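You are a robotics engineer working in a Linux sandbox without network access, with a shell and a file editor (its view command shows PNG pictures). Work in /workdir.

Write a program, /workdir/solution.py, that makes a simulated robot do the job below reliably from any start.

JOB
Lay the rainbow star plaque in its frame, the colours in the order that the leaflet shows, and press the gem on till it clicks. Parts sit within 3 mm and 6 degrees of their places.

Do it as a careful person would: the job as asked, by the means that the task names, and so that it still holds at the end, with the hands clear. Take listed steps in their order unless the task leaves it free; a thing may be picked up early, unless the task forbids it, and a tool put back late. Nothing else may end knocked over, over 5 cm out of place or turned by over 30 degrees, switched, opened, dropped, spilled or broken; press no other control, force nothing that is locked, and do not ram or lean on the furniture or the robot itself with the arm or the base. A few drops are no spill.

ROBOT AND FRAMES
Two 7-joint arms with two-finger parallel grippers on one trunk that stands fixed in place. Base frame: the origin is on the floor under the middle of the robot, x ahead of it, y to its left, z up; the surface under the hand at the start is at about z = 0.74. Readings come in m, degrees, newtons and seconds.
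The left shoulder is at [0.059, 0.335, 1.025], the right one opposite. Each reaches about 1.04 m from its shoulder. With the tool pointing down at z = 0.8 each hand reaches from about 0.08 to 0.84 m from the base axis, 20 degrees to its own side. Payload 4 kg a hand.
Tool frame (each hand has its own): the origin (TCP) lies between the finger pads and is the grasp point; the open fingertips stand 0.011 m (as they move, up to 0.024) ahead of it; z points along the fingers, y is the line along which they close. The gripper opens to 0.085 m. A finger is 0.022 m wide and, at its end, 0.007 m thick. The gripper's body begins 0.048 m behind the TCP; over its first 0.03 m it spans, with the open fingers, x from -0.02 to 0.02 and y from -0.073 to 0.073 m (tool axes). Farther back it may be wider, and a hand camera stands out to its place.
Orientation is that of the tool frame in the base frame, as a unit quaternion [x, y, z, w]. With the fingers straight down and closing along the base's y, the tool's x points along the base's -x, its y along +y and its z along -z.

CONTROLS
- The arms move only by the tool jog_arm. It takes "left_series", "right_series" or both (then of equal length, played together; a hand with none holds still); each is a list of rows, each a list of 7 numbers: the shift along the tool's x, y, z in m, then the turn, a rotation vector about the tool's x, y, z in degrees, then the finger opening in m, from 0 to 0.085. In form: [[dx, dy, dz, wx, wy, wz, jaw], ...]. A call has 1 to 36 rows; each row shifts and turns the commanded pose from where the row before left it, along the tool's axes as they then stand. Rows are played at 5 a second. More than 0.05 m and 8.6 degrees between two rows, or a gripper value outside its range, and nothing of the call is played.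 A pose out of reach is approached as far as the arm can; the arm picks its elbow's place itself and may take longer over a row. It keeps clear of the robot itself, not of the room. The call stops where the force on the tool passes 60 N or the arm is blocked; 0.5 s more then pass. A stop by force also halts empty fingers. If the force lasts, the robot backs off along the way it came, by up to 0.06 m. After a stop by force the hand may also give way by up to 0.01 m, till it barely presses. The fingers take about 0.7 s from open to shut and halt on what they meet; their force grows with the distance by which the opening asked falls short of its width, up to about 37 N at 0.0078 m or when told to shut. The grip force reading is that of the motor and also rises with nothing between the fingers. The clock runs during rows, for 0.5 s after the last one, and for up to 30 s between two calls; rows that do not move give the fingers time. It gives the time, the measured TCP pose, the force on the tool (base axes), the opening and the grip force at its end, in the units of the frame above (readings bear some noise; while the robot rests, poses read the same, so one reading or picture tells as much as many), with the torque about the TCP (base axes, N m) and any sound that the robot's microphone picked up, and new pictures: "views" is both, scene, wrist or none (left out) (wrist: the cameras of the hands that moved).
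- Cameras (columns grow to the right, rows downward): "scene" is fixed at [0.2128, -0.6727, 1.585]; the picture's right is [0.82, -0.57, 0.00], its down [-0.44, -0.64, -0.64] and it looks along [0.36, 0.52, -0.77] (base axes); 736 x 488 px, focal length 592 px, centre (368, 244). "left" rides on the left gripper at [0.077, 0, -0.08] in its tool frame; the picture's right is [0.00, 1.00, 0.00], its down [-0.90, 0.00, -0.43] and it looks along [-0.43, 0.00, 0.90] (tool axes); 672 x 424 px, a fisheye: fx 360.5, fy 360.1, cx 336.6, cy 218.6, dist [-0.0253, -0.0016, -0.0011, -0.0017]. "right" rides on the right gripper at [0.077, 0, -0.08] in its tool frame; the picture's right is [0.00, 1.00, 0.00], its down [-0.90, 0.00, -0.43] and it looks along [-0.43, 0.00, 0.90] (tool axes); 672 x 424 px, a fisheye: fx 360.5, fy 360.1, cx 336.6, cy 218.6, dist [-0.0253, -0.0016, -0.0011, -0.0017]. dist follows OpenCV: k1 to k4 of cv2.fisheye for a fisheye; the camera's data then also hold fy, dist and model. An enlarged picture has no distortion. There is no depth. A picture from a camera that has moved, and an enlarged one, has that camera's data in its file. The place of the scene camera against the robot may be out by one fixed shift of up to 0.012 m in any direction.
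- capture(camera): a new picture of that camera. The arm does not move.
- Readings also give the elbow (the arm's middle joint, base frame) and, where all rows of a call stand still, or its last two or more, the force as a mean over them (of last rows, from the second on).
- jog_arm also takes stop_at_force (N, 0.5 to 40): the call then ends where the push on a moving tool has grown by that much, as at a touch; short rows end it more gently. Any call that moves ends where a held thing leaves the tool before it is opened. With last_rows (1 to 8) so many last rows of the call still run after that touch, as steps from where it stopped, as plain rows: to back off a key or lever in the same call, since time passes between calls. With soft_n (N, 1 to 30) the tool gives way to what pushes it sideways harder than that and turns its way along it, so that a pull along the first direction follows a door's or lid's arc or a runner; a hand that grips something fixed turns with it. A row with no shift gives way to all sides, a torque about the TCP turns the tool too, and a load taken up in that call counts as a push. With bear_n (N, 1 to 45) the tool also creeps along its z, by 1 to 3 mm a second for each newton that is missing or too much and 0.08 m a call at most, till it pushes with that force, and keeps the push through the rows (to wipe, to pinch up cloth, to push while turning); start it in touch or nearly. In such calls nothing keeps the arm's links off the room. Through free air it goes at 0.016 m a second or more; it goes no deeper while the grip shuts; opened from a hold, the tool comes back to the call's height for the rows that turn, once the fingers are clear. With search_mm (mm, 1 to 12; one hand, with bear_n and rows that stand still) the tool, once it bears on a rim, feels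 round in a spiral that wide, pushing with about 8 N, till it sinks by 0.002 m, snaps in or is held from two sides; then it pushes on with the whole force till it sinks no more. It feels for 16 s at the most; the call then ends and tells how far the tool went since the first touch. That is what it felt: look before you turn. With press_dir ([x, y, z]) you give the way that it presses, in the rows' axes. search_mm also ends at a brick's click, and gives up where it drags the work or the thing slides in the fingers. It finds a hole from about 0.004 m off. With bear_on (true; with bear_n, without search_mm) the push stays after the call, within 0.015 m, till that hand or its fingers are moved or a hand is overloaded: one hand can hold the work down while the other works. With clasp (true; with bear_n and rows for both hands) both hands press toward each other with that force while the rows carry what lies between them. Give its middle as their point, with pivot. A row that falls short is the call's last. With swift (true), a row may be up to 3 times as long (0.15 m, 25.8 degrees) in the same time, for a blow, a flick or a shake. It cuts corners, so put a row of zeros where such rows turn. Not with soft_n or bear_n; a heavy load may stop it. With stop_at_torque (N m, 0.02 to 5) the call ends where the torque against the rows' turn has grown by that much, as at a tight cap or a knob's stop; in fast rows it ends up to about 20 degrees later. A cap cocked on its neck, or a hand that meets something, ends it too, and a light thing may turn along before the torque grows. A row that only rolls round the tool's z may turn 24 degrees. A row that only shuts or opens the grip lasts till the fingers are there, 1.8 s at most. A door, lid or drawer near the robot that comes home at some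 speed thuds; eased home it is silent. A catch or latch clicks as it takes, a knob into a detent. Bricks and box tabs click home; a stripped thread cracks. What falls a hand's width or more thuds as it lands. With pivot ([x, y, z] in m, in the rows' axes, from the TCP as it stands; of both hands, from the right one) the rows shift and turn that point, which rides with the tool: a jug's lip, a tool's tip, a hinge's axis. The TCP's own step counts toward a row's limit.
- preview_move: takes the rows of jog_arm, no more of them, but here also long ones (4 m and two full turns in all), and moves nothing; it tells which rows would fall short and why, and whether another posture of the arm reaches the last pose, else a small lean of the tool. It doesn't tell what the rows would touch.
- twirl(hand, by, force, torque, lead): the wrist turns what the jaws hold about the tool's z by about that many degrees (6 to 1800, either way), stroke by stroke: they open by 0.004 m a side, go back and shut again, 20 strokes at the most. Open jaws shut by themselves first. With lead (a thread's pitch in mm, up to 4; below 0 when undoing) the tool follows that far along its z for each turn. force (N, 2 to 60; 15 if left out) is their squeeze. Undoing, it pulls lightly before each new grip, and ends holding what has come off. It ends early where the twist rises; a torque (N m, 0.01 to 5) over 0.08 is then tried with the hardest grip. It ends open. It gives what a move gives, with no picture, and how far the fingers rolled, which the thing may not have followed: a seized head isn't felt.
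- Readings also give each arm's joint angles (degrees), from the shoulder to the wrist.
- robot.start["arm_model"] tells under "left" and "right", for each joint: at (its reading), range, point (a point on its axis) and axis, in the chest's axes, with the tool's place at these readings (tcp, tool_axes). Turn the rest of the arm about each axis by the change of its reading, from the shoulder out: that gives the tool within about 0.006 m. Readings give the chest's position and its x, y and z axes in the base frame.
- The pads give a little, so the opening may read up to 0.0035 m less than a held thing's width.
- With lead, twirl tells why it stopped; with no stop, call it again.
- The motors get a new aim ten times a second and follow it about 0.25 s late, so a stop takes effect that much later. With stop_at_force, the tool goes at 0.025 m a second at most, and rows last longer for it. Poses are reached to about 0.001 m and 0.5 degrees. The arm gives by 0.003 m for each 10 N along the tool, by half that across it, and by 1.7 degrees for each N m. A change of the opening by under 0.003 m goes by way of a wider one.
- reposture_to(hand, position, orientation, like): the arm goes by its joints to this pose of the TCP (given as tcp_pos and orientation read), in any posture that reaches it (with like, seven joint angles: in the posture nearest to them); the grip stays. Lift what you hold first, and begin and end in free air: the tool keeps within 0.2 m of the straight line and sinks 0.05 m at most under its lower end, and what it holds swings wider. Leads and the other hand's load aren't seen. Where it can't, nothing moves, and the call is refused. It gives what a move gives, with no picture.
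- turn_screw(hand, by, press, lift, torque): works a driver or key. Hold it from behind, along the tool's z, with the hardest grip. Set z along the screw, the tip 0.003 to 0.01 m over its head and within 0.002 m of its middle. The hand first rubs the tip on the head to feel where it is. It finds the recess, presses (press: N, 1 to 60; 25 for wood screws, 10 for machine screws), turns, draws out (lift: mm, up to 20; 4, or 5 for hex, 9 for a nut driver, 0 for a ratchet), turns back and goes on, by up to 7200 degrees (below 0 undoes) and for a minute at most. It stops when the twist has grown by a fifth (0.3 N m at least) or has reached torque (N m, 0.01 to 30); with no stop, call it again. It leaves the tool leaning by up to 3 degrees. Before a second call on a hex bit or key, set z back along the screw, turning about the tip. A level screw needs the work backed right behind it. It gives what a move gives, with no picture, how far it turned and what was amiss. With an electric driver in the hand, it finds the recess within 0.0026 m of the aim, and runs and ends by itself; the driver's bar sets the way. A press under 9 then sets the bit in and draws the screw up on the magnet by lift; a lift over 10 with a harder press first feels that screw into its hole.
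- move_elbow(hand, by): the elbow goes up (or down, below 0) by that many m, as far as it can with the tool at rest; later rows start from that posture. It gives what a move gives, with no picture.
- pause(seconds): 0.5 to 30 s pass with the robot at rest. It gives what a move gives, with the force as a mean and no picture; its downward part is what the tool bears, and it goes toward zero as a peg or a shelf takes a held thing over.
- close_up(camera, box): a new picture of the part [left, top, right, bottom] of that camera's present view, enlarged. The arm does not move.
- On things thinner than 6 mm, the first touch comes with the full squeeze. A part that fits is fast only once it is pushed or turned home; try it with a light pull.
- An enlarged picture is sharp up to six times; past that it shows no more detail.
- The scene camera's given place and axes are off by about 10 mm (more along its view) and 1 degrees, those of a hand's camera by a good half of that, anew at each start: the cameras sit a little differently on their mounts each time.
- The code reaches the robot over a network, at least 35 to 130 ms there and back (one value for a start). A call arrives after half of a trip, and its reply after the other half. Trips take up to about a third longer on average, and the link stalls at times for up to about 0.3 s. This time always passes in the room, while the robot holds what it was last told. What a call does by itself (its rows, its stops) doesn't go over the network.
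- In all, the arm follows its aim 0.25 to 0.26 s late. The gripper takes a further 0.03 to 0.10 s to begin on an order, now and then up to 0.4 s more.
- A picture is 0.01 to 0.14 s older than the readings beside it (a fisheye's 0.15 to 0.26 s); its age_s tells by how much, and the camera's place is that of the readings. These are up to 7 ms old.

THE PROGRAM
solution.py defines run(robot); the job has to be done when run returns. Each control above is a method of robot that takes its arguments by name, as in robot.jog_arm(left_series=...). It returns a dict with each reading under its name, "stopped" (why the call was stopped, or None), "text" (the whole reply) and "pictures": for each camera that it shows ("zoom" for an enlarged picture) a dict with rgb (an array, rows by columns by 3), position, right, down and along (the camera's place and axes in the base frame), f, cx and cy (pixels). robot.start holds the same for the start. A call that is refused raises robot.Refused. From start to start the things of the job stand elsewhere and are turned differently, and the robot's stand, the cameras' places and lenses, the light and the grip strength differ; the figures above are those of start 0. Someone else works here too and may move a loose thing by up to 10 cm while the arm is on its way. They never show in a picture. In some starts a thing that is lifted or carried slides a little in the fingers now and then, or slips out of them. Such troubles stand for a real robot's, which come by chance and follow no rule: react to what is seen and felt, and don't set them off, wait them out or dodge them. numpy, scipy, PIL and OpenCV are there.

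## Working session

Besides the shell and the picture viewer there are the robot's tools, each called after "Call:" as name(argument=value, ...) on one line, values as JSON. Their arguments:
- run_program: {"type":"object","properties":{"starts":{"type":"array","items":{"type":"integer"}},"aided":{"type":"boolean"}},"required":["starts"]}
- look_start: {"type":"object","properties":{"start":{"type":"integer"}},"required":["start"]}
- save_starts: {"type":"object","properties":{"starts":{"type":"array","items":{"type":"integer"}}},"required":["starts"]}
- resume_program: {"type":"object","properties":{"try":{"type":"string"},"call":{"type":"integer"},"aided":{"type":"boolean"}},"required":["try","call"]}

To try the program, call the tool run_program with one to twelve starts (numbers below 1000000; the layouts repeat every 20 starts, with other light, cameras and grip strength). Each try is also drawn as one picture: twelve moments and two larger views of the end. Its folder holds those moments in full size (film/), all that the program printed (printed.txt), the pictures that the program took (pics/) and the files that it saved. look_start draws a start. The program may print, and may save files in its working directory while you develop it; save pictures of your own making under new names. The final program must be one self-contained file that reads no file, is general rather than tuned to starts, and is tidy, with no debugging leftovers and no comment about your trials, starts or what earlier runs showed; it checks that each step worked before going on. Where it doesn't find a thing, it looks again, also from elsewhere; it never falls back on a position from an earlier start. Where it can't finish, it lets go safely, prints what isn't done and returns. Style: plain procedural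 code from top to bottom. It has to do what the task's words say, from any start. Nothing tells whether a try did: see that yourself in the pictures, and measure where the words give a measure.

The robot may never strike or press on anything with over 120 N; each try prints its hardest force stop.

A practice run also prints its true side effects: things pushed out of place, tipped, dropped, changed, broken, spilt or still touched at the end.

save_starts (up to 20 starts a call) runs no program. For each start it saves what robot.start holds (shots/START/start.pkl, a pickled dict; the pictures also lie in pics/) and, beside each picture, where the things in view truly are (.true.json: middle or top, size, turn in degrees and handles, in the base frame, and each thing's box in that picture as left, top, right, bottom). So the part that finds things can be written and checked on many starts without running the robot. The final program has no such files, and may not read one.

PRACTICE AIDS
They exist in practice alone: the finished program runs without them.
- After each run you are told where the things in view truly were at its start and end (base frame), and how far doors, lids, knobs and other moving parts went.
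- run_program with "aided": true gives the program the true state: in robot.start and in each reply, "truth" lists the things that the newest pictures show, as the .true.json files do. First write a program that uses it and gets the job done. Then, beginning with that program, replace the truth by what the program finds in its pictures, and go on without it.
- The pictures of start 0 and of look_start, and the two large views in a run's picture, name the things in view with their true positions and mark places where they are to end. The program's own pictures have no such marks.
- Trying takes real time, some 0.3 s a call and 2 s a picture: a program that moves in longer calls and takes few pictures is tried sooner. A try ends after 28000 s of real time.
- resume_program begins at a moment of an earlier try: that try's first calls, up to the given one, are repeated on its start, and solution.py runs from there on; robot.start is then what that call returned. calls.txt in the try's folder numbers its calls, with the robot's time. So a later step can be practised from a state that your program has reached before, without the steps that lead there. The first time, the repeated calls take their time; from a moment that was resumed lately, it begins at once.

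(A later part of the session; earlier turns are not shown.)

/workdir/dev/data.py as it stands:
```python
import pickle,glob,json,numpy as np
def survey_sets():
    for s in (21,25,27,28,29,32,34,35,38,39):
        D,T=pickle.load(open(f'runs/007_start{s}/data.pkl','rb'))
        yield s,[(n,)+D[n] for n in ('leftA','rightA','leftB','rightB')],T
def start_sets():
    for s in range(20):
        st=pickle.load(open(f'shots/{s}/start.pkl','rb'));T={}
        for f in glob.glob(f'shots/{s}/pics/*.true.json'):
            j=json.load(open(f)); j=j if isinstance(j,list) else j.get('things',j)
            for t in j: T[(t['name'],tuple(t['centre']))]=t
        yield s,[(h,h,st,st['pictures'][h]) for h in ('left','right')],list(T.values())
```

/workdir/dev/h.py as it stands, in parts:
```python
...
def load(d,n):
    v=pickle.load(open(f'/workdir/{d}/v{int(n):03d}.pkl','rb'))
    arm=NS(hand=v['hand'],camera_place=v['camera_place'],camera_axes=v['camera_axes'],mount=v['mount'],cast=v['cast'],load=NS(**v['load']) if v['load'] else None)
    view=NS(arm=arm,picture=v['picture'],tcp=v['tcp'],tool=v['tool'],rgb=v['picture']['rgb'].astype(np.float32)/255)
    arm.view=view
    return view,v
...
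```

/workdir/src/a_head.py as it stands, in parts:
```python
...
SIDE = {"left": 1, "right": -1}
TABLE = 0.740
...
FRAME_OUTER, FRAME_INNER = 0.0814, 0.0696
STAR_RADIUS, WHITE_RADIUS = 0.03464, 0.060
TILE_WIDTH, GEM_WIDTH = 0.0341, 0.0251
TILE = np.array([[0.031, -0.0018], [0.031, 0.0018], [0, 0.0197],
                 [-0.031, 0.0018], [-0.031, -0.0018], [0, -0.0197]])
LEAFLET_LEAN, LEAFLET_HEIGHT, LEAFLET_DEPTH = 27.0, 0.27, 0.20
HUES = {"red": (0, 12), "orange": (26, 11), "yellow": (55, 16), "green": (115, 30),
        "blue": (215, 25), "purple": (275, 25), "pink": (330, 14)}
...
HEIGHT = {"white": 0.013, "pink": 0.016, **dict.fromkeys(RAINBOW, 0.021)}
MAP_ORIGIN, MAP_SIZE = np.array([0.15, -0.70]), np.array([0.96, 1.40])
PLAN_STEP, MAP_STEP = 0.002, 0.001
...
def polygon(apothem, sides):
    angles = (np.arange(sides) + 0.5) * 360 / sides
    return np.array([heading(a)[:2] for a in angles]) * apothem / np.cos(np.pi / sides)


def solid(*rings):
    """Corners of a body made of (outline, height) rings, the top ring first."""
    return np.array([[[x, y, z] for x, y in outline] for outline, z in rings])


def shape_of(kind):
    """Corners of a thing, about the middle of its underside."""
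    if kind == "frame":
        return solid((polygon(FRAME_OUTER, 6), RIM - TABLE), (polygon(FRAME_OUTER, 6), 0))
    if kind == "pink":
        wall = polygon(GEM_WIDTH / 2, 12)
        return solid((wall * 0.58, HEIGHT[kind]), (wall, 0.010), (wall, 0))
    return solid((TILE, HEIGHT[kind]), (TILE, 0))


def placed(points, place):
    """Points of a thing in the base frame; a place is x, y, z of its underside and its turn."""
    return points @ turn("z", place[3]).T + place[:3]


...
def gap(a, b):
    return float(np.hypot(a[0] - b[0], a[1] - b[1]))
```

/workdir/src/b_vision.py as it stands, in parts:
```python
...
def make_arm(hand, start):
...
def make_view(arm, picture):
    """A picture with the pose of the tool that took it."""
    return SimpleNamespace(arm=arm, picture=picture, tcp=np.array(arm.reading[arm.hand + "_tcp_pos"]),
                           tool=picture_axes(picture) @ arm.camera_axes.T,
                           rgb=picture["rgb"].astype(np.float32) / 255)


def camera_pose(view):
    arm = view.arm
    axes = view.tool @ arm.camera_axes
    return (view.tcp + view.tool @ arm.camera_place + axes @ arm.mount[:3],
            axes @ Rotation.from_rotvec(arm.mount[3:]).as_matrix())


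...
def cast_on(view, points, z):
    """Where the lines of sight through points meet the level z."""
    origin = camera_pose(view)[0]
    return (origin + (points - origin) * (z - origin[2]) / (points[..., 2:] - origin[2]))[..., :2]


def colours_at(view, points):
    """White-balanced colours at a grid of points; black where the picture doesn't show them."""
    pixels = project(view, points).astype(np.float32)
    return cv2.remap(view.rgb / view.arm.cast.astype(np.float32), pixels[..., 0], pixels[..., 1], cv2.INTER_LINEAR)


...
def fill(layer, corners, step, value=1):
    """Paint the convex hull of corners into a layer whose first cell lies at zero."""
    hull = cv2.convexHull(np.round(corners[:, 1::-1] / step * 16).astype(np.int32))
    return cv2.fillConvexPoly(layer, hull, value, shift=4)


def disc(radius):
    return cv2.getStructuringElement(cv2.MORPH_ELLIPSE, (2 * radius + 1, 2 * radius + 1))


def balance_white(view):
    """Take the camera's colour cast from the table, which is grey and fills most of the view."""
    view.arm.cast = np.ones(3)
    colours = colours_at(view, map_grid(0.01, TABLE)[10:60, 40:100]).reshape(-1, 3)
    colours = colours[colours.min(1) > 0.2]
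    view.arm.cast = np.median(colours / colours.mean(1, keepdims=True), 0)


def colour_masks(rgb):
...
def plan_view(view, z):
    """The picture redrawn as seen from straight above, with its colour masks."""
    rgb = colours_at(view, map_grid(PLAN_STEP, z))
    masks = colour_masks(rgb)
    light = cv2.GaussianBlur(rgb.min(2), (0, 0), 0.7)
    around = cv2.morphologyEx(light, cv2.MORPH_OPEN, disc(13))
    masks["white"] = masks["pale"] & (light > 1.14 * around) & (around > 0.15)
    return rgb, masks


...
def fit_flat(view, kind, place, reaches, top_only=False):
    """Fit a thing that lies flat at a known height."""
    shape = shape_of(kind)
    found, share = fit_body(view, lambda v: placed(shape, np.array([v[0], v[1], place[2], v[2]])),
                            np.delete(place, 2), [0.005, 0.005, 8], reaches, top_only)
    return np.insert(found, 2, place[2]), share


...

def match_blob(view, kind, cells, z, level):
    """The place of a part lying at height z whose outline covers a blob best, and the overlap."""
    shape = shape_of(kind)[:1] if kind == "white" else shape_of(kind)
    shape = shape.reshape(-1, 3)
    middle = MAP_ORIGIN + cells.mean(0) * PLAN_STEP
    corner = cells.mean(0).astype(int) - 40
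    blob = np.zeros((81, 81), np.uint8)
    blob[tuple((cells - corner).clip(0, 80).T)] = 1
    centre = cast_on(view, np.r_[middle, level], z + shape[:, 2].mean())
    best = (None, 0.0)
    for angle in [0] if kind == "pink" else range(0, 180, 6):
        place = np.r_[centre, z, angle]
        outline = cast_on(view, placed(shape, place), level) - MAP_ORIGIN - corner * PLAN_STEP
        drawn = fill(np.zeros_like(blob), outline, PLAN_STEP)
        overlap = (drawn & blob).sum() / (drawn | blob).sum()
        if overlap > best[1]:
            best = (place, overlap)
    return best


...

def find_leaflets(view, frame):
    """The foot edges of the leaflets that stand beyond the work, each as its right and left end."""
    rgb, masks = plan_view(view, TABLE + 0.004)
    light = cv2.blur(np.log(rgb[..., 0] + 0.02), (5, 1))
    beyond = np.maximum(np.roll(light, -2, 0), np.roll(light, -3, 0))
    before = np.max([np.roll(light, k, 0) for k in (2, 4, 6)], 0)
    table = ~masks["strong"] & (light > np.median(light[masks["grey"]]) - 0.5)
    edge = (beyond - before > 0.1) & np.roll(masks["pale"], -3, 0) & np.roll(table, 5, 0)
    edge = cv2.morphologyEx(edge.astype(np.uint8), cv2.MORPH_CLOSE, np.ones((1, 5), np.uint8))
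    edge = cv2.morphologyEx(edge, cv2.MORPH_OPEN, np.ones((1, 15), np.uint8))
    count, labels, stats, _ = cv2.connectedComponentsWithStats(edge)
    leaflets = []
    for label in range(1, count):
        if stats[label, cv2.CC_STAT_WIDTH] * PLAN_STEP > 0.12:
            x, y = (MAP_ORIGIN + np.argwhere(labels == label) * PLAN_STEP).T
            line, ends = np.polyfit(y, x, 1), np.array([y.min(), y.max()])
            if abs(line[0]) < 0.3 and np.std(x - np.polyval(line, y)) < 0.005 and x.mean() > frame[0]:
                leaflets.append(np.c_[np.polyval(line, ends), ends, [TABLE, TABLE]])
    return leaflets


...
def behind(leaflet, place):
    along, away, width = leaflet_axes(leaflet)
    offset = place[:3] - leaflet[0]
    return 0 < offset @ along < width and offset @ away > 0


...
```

View /workdir/pics/m.png

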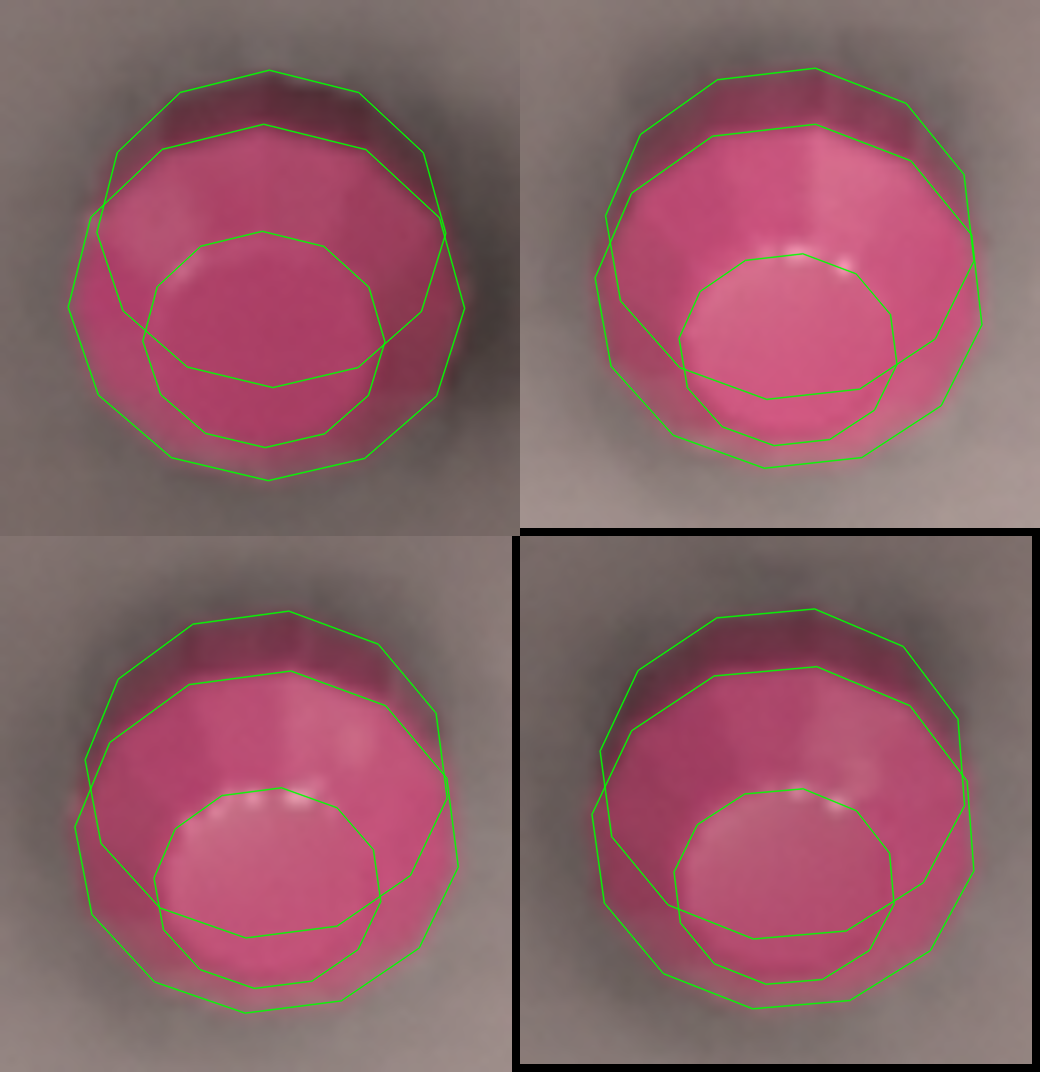

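```bash
cd /workdir && cat dev/t_survey.py; python3 - <<'E'
import pickle
D,T=pickle.load(open('runs/007_start21/data.pkl','rb'))
print(D.keys(), [type(x) for x in D['leftA']], T[0])
E
```

```text
import sys,time;sys.path.insert(0,'dev')
from data import *
exec(open('src/a_head.py').read()+open('src/b_vision.py').read())
np.set_printoptions(suppress=True,linewidth=200,precision=3)
NM={'white':'low diamond tile','pink':'centre gem'}
for s,V,T in list(survey_sets()):
    st=pickle.load(open(f'shots/{s%20}/start.pkl','rb'))
    arms={h:make_arm(h,st) for h in SIDE}; views=[]; t0=time.time()
    for n,h,r,p in V:
        arms[h].reading=r; v=make_view(arms[h],p); views.append(v)
        if n[-1]=='A': balance_white(v)
    F=[t for t in T if t['name']=='plaque frame'][0]
    print('==',s,F['centre'],wrap(F['yaw']+90,60),[(t['centre'],t['yaw']) for t in T if t['name']=='leaflet'])
    L=[l for v in views for l in find_leaflets(v)]
    print(' leaflets',[l[:,:2].round(3).ravel().tolist() for l in L])
    print(' order',sorted([(round(float(a),2),''.join(c[0] for c in b)) for v in views for l in L for a,b in [read_colours(v,l)] if a>.1])[::-1])
    print(' frames',[find_frame(v) for v in views])
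    seen=set()
    for v in views:
        o=[]
        for p in find_parts(v,L):
            c=[t for t in T if t['name']==NM.get(p.kind,'tall diamond tile')]; t=min(c,key=lambda t:gap(t['centre'],p.place))
            e=gap(t['centre'],p.place); a=wrap(t['yaw']-p.place[3],180) if p.kind!='pink' else 0
            if e<.025: seen.add(tuple(t['centre']))
            o.append(f"{p.kind[:2]} {e*1000:.0f}/{a:.0f} {p.overlap:.2f} {p.share:.2f}"+(f' FALSE{p.place}' if e>.025 else ''))
        print('  ',' | '.join(o))
    print(' missed',[(t['name'],t['centre']) for t in T if ('tile' in t['name'] or 'gem' in t['name']) and tuple(t['centre']) not in seen],time.time()-t0)
dict_keys(['leftA', 'rightA', 'leftB', 'rightB', 'left0', 'left1', 'left2', 'left3', 'left4', 'right0', 'right1', 'right2', 'right3', 'right4']) [<class 'str'>, <class 'dict'>, <class 'dict'>] {'name': 'plaque frame', 'centre': [0.674, -0.04, 0.759], 'size': [0.188, 0.163, 0.038], 'yaw': 83.0, 'tilt': 0, 'foot_top_z': [0.74, 0.778]}
```

```bash
cd /workdir && python3 - <<'E'
import re
p='src/a_head.py'; s=open(p).read()
s=s.replace("""TILE_WIDTH, GEM_WIDTH = 0.0341, 0.0251
TILE = np.array([[0.031, -0.0018], [0.031, 0.0018], [0, 0.0197],
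                 [-0.031, 0.0018], [-0.031, -0.0018], [0, -0.0197]])""","""TILE_WIDTH, GEM_WIDTH = 0.0341, 0.0255
TILE = np.array([[0.0306, -0.0016], [0.0306, 0.0016], [0, 0.0192],
                 [-0.0306, 0.0016], [-0.0306, -0.0016], [0, -0.0192]])""")
s=s.replace("""        wall = polygon(GEM_WIDTH / 2, 12)
        return solid((wall * 0.58, HEIGHT[kind]), (wall, 0.010), (wall, 0))""","""        return solid((polygon(0.0069, 16), HEIGHT[kind]), (polygon(0.012, 16), 0.0102), (polygon(0.0116, 16), 0))""")
open(p,'w').write(s)
p='src/b_vision.py'; s=open(p).read()
a=s.index("def match_blob"); b=s.index("def find_leaflets")
s=s[:a]+'''def match_blob(view, kind, blob, level):
    """The place of a part on the table whose outline fits a blob of the plan view best, and how well."""
    shape = shape_of(kind)[0] if kind == "white" else shape_of(kind).reshape(-1, 3)
    cells = np.argwhere(blob)
    middle = np.r_[MAP_ORIGIN + cells.mean(0) * PLAN_STEP, level]
    centre = cast_on(view, middle, TABLE + shape[:, 2].mean())
    low, high = cells.min(0), cells.max(0) + 1
    patch = blob[low[0]:high[0], low[1]:high[1]].astype(np.float32)
    best = (None, -1.0)
    for angle in [0] if kind == "pink" else range(0, 180, 6):
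        outline = cast_on(view, placed(shape, np.r_[centre, TABLE, angle]), level) - middle[:2]
        inside = fill(np.zeros((61, 61), np.float32), outline * 0.95 + 30 * PLAN_STEP, PLAN_STEP)
        ring = cv2.dilate(inside, disc(3)) - cv2.dilate(inside, disc(1))
        score = cv2.filter2D(patch, -1, inside / inside.sum() - 0.7 * ring / ring.sum(), borderType=cv2.BORDER_CONSTANT)
        cell = np.unravel_index(score.argmax(), score.shape)
        if score[cell] > best[1]:
            best = (np.r_[centre + (low + cell - cells.mean(0)) * PLAN_STEP, TABLE, angle], score[cell])
    return best


def blobs_in(mask, least, most):
    mask = cv2.morphologyEx(mask.astype(np.uint8), cv2.MORPH_OPEN, disc(2))
    count, labels, stats, _ = cv2.connectedComponentsWithStats(mask)
    return [(labels == label).astype(np.uint8) for label in range(1, count)
            if least < stats[label, cv2.CC_STAT_AREA] < most]


def find_parts(view, frame, leaflets):
    """The tiles and the gem that lie flat on the table, each with a score for how well it was seen."""
    level = TABLE + 0.011
    rgb, masks = plan_view(view, level)
    light = cv2.GaussianBlur(rgb.min(2), (0, 0), 0.7)
    around = np.maximum(cv2.morphologyEx(light, cv2.MORPH_OPEN, disc(13)), 0.15)
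    layers = [("white", masks["pale"] & (light > ratio * around)) for ratio in (1.14, 1.3, 1.5)]
    layers += [(kind, masks[kind]) for kind in HUES]
    parts = []
    for kind, mask in layers:
        for blob in blobs_in(mask, 70 if kind == "pink" else 200, 1500):
            place, overlap = match_blob(view, kind, blob, level)
            ring = cv2.dilate(blob, disc(7)) > cv2.dilate(blob, disc(3))
            if (overlap < 0.55 or masks["grey"][ring].mean() < 0.3 or gap(place, frame) < FRAME_OUTER
                    or any(behind(leaflet, place) for leaflet in leaflets)
                    or any(gap(place, part.place) < 0.02 for part in parts)):
                continue
            place, share = fit_flat(view, kind, place, (0.003, 0.002, 0.001))
            if overlap * share > 0.2:
                distance = np.linalg.norm(place[:3] - camera_pose(view)[0])
                parts.append(SimpleNamespace(kind=kind, place=place, score=overlap * share / distance))
                parts[-1].q = (overlap, share)  #D
    return parts


'''+s[b:]
s=s.replace('''    masks = colour_masks(rgb)
    light = cv2.GaussianBlur(rgb.min(2), (0, 0), 0.7)
    around = cv2.morphologyEx(light, cv2.MORPH_OPEN, disc(13))
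    masks["white"] = masks["pale"] & (light > 1.14 * around) & (around > 0.15)
    return rgb, masks''','''    return rgb, colour_masks(rgb)''')
open(p,'w').write(s)
E
cat > dev/t_survey.py <<'E'
import sys,time;sys.path.insert(0,'dev')
from data import *
exec(open('src/a_head.py').read()+open('src/b_vision.py').read())
np.set_printoptions(suppress=True,linewidth=200,precision=3)
NM={'white':'low diamond tile','pink':'centre gem'}
for s,V,T in list(survey_sets()):
    st=pickle.load(open(f'shots/{s%20}/start.pkl','rb'))
    arms={h:make_arm(h,st) for h in SIDE}; views=[]; t0=time.time()
    for n,h,r,p in V:
        arms[h].reading=r; v=make_view(arms[h],p); views.append(v)
        if n[-1]=='A': balance_white(v)
    F=[t for t in T if t['name']=='plaque frame'][0]; fr=np.r_[F['centre'],0]
    L=[l for v in views for l in find_leaflets(v,fr)]
    best={}; false=[]
    for v in views:
        for p in find_parts(v,fr,L):
            c=[t for t in T if t['name']==NM.get(p.kind,'tall diamond tile')]; t=min(c,key=lambda t:gap(t['centre'],p.place))
            e=gap(t['centre'],p.place)
            if e<.025: k=tuple(t['centre']); best[k]=max(best.get(k,(0,)),(round(p.q[0]*p.q[1],2),p.kind[:2]))
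            elif p.q[0]*p.q[1]>.3: false.append(f"{p.kind} {p.place[:2]} {p.q[0]:.2f} {p.q[1]:.2f}")
    print(s,'n',len(best),'worst',[(float(a),b) for a,b in sorted(best.values())[:3]],'FALSE',false,' missed',[(t['name'],t['centre']) for t in T if ('tile' in t['name'] or 'gem' in t['name']) and tuple(t['centre']) not in best],round(time.time()-t0,1))
E
python3 dev/t_survey.py
```

```text
21 n 13 worst [(0.8199999928474426, 'pi'), (0.8700000047683716, 'gr'), (0.8799999952316284, 'wh')] FALSE ['white [ 0.515 -0.26 ] 0.96 0.65', 'white [ 0.644 -0.236] 0.87 0.63', 'white [ 0.71  -0.484] 0.79 0.45', 'white [0.767 0.277] 0.75 0.41', 'white [ 0.774 -0.112] 0.85 0.73', 'orange [ 0.636 -0.318] 0.96 0.99', 'green [ 0.741 -0.294] 0.93 1.00', 'white [0.855 0.315] 0.78 0.48', 'white [0.961 0.245] 0.68 0.57', 'blue [ 0.559 -0.55 ] 0.76 0.45', 'white [ 0.497 -0.202] 0.63 0.51', 'white [0.746 0.28 ] 0.78 0.41', 'white [0.676 0.641] 0.88 0.36', 'orange [ 0.63  -0.312] 0.95 0.99', 'green [ 0.735 -0.289] 0.95 0.99', 'white [0.747 0.281] 0.67 0.45', 'white [0.86  0.316] 0.76 0.41', 'white [0.948 0.246] 0.66 0.54']  missed [] 18.3
25 n 13 worst [(0.7799999713897705, 'wh'), (0.800000011920929, 'wh'), (0.8299999833106995, 'pi')] FALSE ['white [ 0.773 -0.484] 0.76 0.53', 'white [0.652 0.245] 0.72 0.45', 'green [ 0.758 -0.328] 0.82 0.92', 'white [0.722 0.01 ] 0.73 0.55', 'blue [ 0.563 -0.602] 0.76 0.44', 'white [0.821 0.244] 0.82 0.40', 'white [0.939 0.206] 0.79 0.57', 'white [ 1.046 -0.45 ] 0.68 0.51', 'white [0.926 0.247] 0.70 0.43', 'white [ 0.565 -0.068] 0.86 0.37', 'white [0.755 0.078] 0.72 0.48', 'white [ 0.802 -0.306] 0.82 0.38', 'white [0.894 0.262] 0.72 0.48']  missed [] 16.5
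27 n 13 worst [(0.8899999856948853, 'pi'), (0.8899999856948853, 'wh'), (0.8899999856948853, 'wh')] FALSE ['white [ 0.574 -0.117] 0.69 0.46', 'white [0.724 0.595] 0.70 0.48', 'white [0.87  0.237] 0.78 0.41', 'white [0.718 0.03 ] 0.77 0.43', 'white [ 0.754 -0.121] 0.75 0.66', 'white [ 1.02  -0.519] 0.68 0.53', 'white [ 0.564 -0.128] 0.72 0.51', 'white [ 0.879 -0.548] 0.72 0.43', 'white [0.985 0.112] 0.63 0.73', 'white [0.927 0.201] 0.72 0.58', 'blue [ 0.542 -0.662] 0.75 0.42']  missed [] 15.9
28 n 13 worst [(0.6600000262260437, 'wh'), (0.7900000214576721, 'wh'), (0.8299999833106995, 'wh')] FALSE ['white [0.748 0.396] 0.76 0.42', 'white [ 0.842 -0.329] 0.71 0.57', 'white [ 0.867 -0.29 ] 0.66 0.47', 'white [ 0.687 -0.318] 0.80 0.43', 'white [0.873 0.439] 0.82 0.37', 'white [ 0.556 -0.679] 0.79 0.42', 'white [ 0.649 -0.586] 0.65 0.51', 'white [ 0.84  -0.334] 0.72 0.49', 'white [ 0.878 -0.295] 0.71 0.42', 'white [ 1.026 -0.209] 0.76 0.56', 'white [0.868 0.437] 0.78 0.41', 'white [ 0.639 -0.347] 0.74 0.57', 'white [0.76  0.408] 0.75 0.48', 'white [ 0.974 -0.251] 0.77 0.55', 'white [ 0.969 -0.208] 0.76 0.53', 'white [ 0.882 -0.148] 0.79 0.40', 'white [ 0.559 -0.68 ] 0.81 0.45', 'white [ 0.679 -0.401] 0.69 0.53', 'white [0.984 0.427] 0.76 0.43', 'orange [1.015 0.375] 0.69 0.56']  missed [] 13.5
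29 n 13 worst [(0.8199999928474426, 'pi'), (0.8500000238418579, 'wh'), (0.8700000047683716, 'wh')] FALSE ['white [ 0.695 -0.481] 0.80 0.50', 'white [0.892 0.385] 0.80 0.40', 'white [0.885 0.219] 0.75 0.62', 'white [1.046 0.385] 0.83 0.63', 'white [0.982 0.658] 0.68 0.75', 'white [0.925 0.23 ] 0.72 0.51', 'white [ 1.057 -0.338] 0.69 0.52', 'white [0.887 0.22 ] 0.82 0.45', 'white [1.039 0.285] 0.76 0.46']  missed [] 12.7
32 n 13 worst [(0.7900000214576721, 'pi'), (0.7900000214576721, 'wh'), (0.8899999856948853, 'wh')] FALSE ['white [ 0.785 -0.055] 0.82 0.76', 'white [ 0.848 -0.375] 0.87 0.37', 'white [ 0.69  -0.366] 0.71 0.44', 'white [0.864 0.383] 0.81 0.50', 'white [ 1.021 -0.216] 0.71 0.52', 'white [0.863 0.381] 0.80 0.43', 'white [ 0.931 -0.251] 0.72 0.51', 'white [0.829 0.306] 0.91 0.39', 'white [0.843 0.349] 0.78 0.44']  missed [] 14.6
34 n 13 worst [(0.8100000023841858, 'gr'), (0.8399999737739563, 'pi'), (0.8500000238418579, 'wh')] FALSE ['white [ 0.573 -0.096] 0.74 0.44', 'white [ 0.656 -0.207] 0.63 0.53', 'white [ 0.781 -0.5  ] 0.79 0.54', 'white [ 0.827 -0.47 ] 0.79 0.43', 'white [0.846 0.278] 0.80 0.42', 'white [ 0.767 -0.141] 0.69 0.57', 'white [0.547 0.278] 0.76 0.46', 'white [0.827 0.205] 0.80 0.43', 'white [0.598 0.246] 0.68 0.59', 'white [ 0.577 -0.098] 0.74 0.58', 'white [ 1.006 -0.338] 0.70 0.44', 'white [ 0.77  -0.135] 0.80 0.53', 'white [0.951 0.207] 0.69 0.53', 'white [ 0.972 -0.257] 0.80 0.52', 'white [ 0.776 -0.15 ] 0.80 0.50', 'white [0.856 0.253] 0.74 0.48', 'blue [ 0.552 -0.622] 0.75 0.41']  missed [] 13.1
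35 n 13 worst [(0.7599999904632568, 'pi'), (0.8100000023841858, 'wh'), (0.8999999761581421, 'pu')] FALSE ['white [0.925 0.42 ] 0.79 0.62', 'white [0.811 0.425] 0.83 0.38', 'white [ 0.579 -0.36 ] 0.66 0.58', 'white [0.712 0.4  ] 0.68 0.53', 'white [0.812 0.405] 0.75 0.40', 'white [0.833 0.357] 0.78 0.45', 'white [ 0.617 -0.391] 0.77 0.44', 'white [0.479 0.1  ] 0.82 0.44', 'white [0.808 0.421] 0.75 0.44', 'white [0.717 0.403] 0.71 0.50', 'white [ 0.706 -0.688] 0.77 0.48', 'white [0.809 0.405] 0.75 0.42', 'white [0.83  0.361] 0.69 0.45']  missed [] 15.0
38 n 13 worst [(0.7699999809265137, 'pi'), (0.7699999809265137, 'wh'), (0.8700000047683716, 'wh')] FALSE ['white [ 0.787 -0.18 ] 0.87 0.68', 'white [0.689 0.091] 0.75 0.45', 'white [ 0.593 -0.559] 0.65 0.51', 'white [0.682 0.029] 0.71 0.43', 'white [0.581 0.267] 0.80 0.50', 'white [0.702 0.105] 0.77 0.56', 'white [0.852 0.425] 0.71 0.43', 'white [ 0.61  -0.294] 0.69 0.47', 'white [ 0.772 -0.31 ] 0.68 0.49', 'white [ 0.577 -0.328] 0.75 0.67', 'white [ 0.95  -0.176] 0.75 0.53', 'white [ 0.948 -0.218] 0.78 0.62', 'white [0.857 0.427] 0.63 0.52']  missed [] 16.3
39 n 13 worst [(0.8299999833106995, 'wh'), (0.8600000143051147, 'wh'), (0.8999999761581421, 'gr')] FALSE ['white [ 0.619 -0.433] 0.74 0.49', 'white [ 0.841 -0.288] 0.81 0.47', 'white [0.829 0.428] 0.78 0.48', 'white [ 0.58 -0.41] 0.75 0.50', 'white [ 0.605 -0.337] 0.67 0.54', 'white [ 0.666 -0.292] 0.65 0.54', 'white [0.729 0.232] 0.75 0.44', 'white [0.914 0.379] 0.82 0.53', 'white [ 0.815 -0.333] 0.74 0.50', 'white [ 0.607 -0.342] 0.74 0.44', 'white [1.002 0.333] 0.70 0.44', 'white [ 0.985 -0.214] 0.70 0.50', 'white [ 0.513 -0.679] 0.87 0.42', 'white [0.907 0.388] 0.80 0.41']  missed [] 14.0
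```

```bash
cd /workdir && python3 - <<'E'
import pickle,cv2,numpy as np
ims=[]
for s in (21,25):
    D,T=pickle.load(open(f'runs/007_start{s}/data.pkl','rb'))
    ims.append(np.hstack([D['rightB'][2]['rgb'],D['leftB'][2]['rgb']]))
    print([(t['name'][:8],t['centre'][:2]) for t in T if 'tall' in t['name']])
cv2.imwrite('pics/m.png',np.vstack(ims)[...,::-1])
E
```

```text
[('tall dia', [0.712, 0.161]), ('tall dia', [0.633, -0.286]), ('tall dia', [0.592, 0.223]), ('tall dia', [0.735, -0.262]), ('tall dia', [0.752, 0.249]), ('tall dia', [0.482, -0.152])]
[('tall dia', [0.712, 0.081]), ('tall dia', [0.428, -0.019]), ('tall dia', [0.626, 0.219]), ('tall dia', [0.779, -0.345]), ('tall dia', [0.711, 0.197]), ('tall dia', [0.521, -0.26])]
```

View /workdir/pics/m.png

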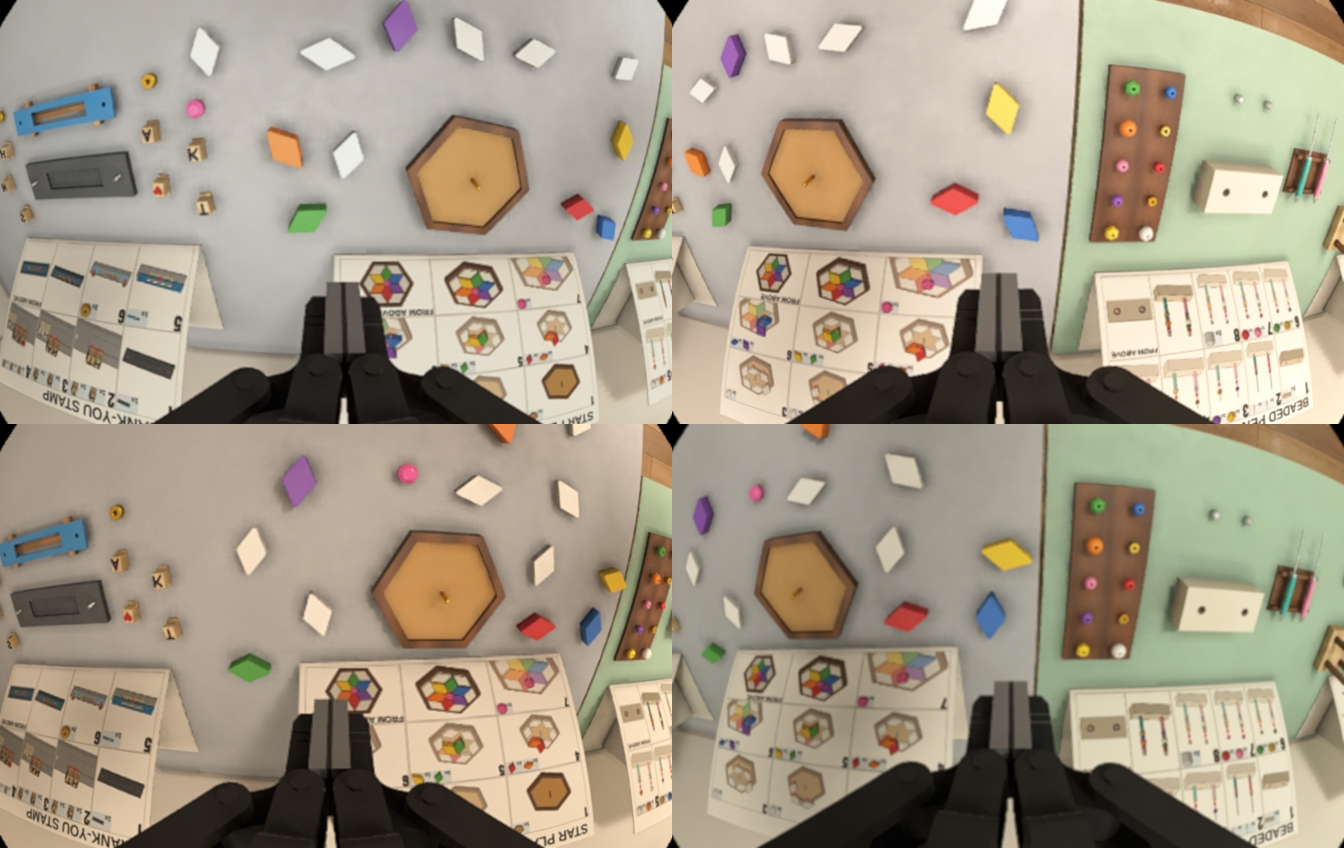

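```bash
cd /workdir && python3 - <<'E'
p='src/b_vision.py'; s=open(p).read()
s=s.replace('''def find_parts(view, frame, leaflets):''','''def stands_out(view, place):
    """The share of a white tile's top edge along which it is clearly lighter than what lies beyond."""
    top = shape_of("white")[0]
    outline = np.concatenate([np.linspace(a, b, 8)[1:-1] for a, b in zip(top[[1, 2, 4, 5]], top[[2, 3, 5, 0]])])
    inside, outside = colours_at(view, placed(outline * np.array([[0.85, 0.85, 1], [1.15, 1.15, 1]])[:, None], place)).min(2)
    return (inside > 1.12 * outside).mean()


def find_parts(view, frame, leaflets):''')
s=s.replace('''            if overlap * share > 0.2:
''','''            if kind == "white":
                share *= stands_out(view, place)
            if overlap * share > 0.2:
''')
open(p,'w').write(s)
p='dev/t_survey.py'; s=open(p).read()
s=s.replace("e<.025","e<.04").replace("round(p.q[0]*p.q[1],2)","round(float(p.q[0]*p.q[1]),2)").replace("p.q[1]>.3","p.q[1]>.35")
open(p,'w').write(s)
E
python3 dev/t_survey.py
```

```text
21 n 13 worst [(0.82, 'pi'), (0.88, 'wh'), (0.89, 'wh')] FALSE []  missed [] 16.2
25 n 13 worst [(0.78, 'wh'), (0.8, 'wh'), (0.83, 'pi')] FALSE ['white [0.939 0.206] 0.79 0.45']  missed [] 14.3
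27 n 13 worst [(0.83, 'wh'), (0.89, 'pi'), (0.89, 'wh')] FALSE []  missed [] 13.5
28 n 13 worst [(0.66, 'wh'), (0.79, 'wh'), (0.83, 'wh')] FALSE ['orange [1.015 0.375] 0.69 0.56']  missed [] 13.2
29 n 13 worst [(0.82, 'pi'), (0.85, 'wh'), (0.87, 'wh')] FALSE []  missed [] 12.3
32 n 13 worst [(0.79, 'pi'), (0.79, 'wh'), (0.89, 'wh')] FALSE []  missed [] 13.8
34 n 13 worst [(0.81, 'gr'), (0.84, 'pi'), (0.85, 'wh')] FALSE []  missed [] 14.8
35 n 13 worst [(0.76, 'pi'), (0.81, 'wh'), (0.9, 'pu')] FALSE []  missed [] 14.6
38 n 13 worst [(0.74, 'wh'), (0.77, 'pi'), (0.87, 'wh')] FALSE ['white [ 0.948 -0.218] 0.78 0.49']  missed [] 18.7
39 n 13 worst [(0.83, 'wh'), (0.86, 'wh'), (0.9, 'gr')] FALSE []  missed [] 22.0
```

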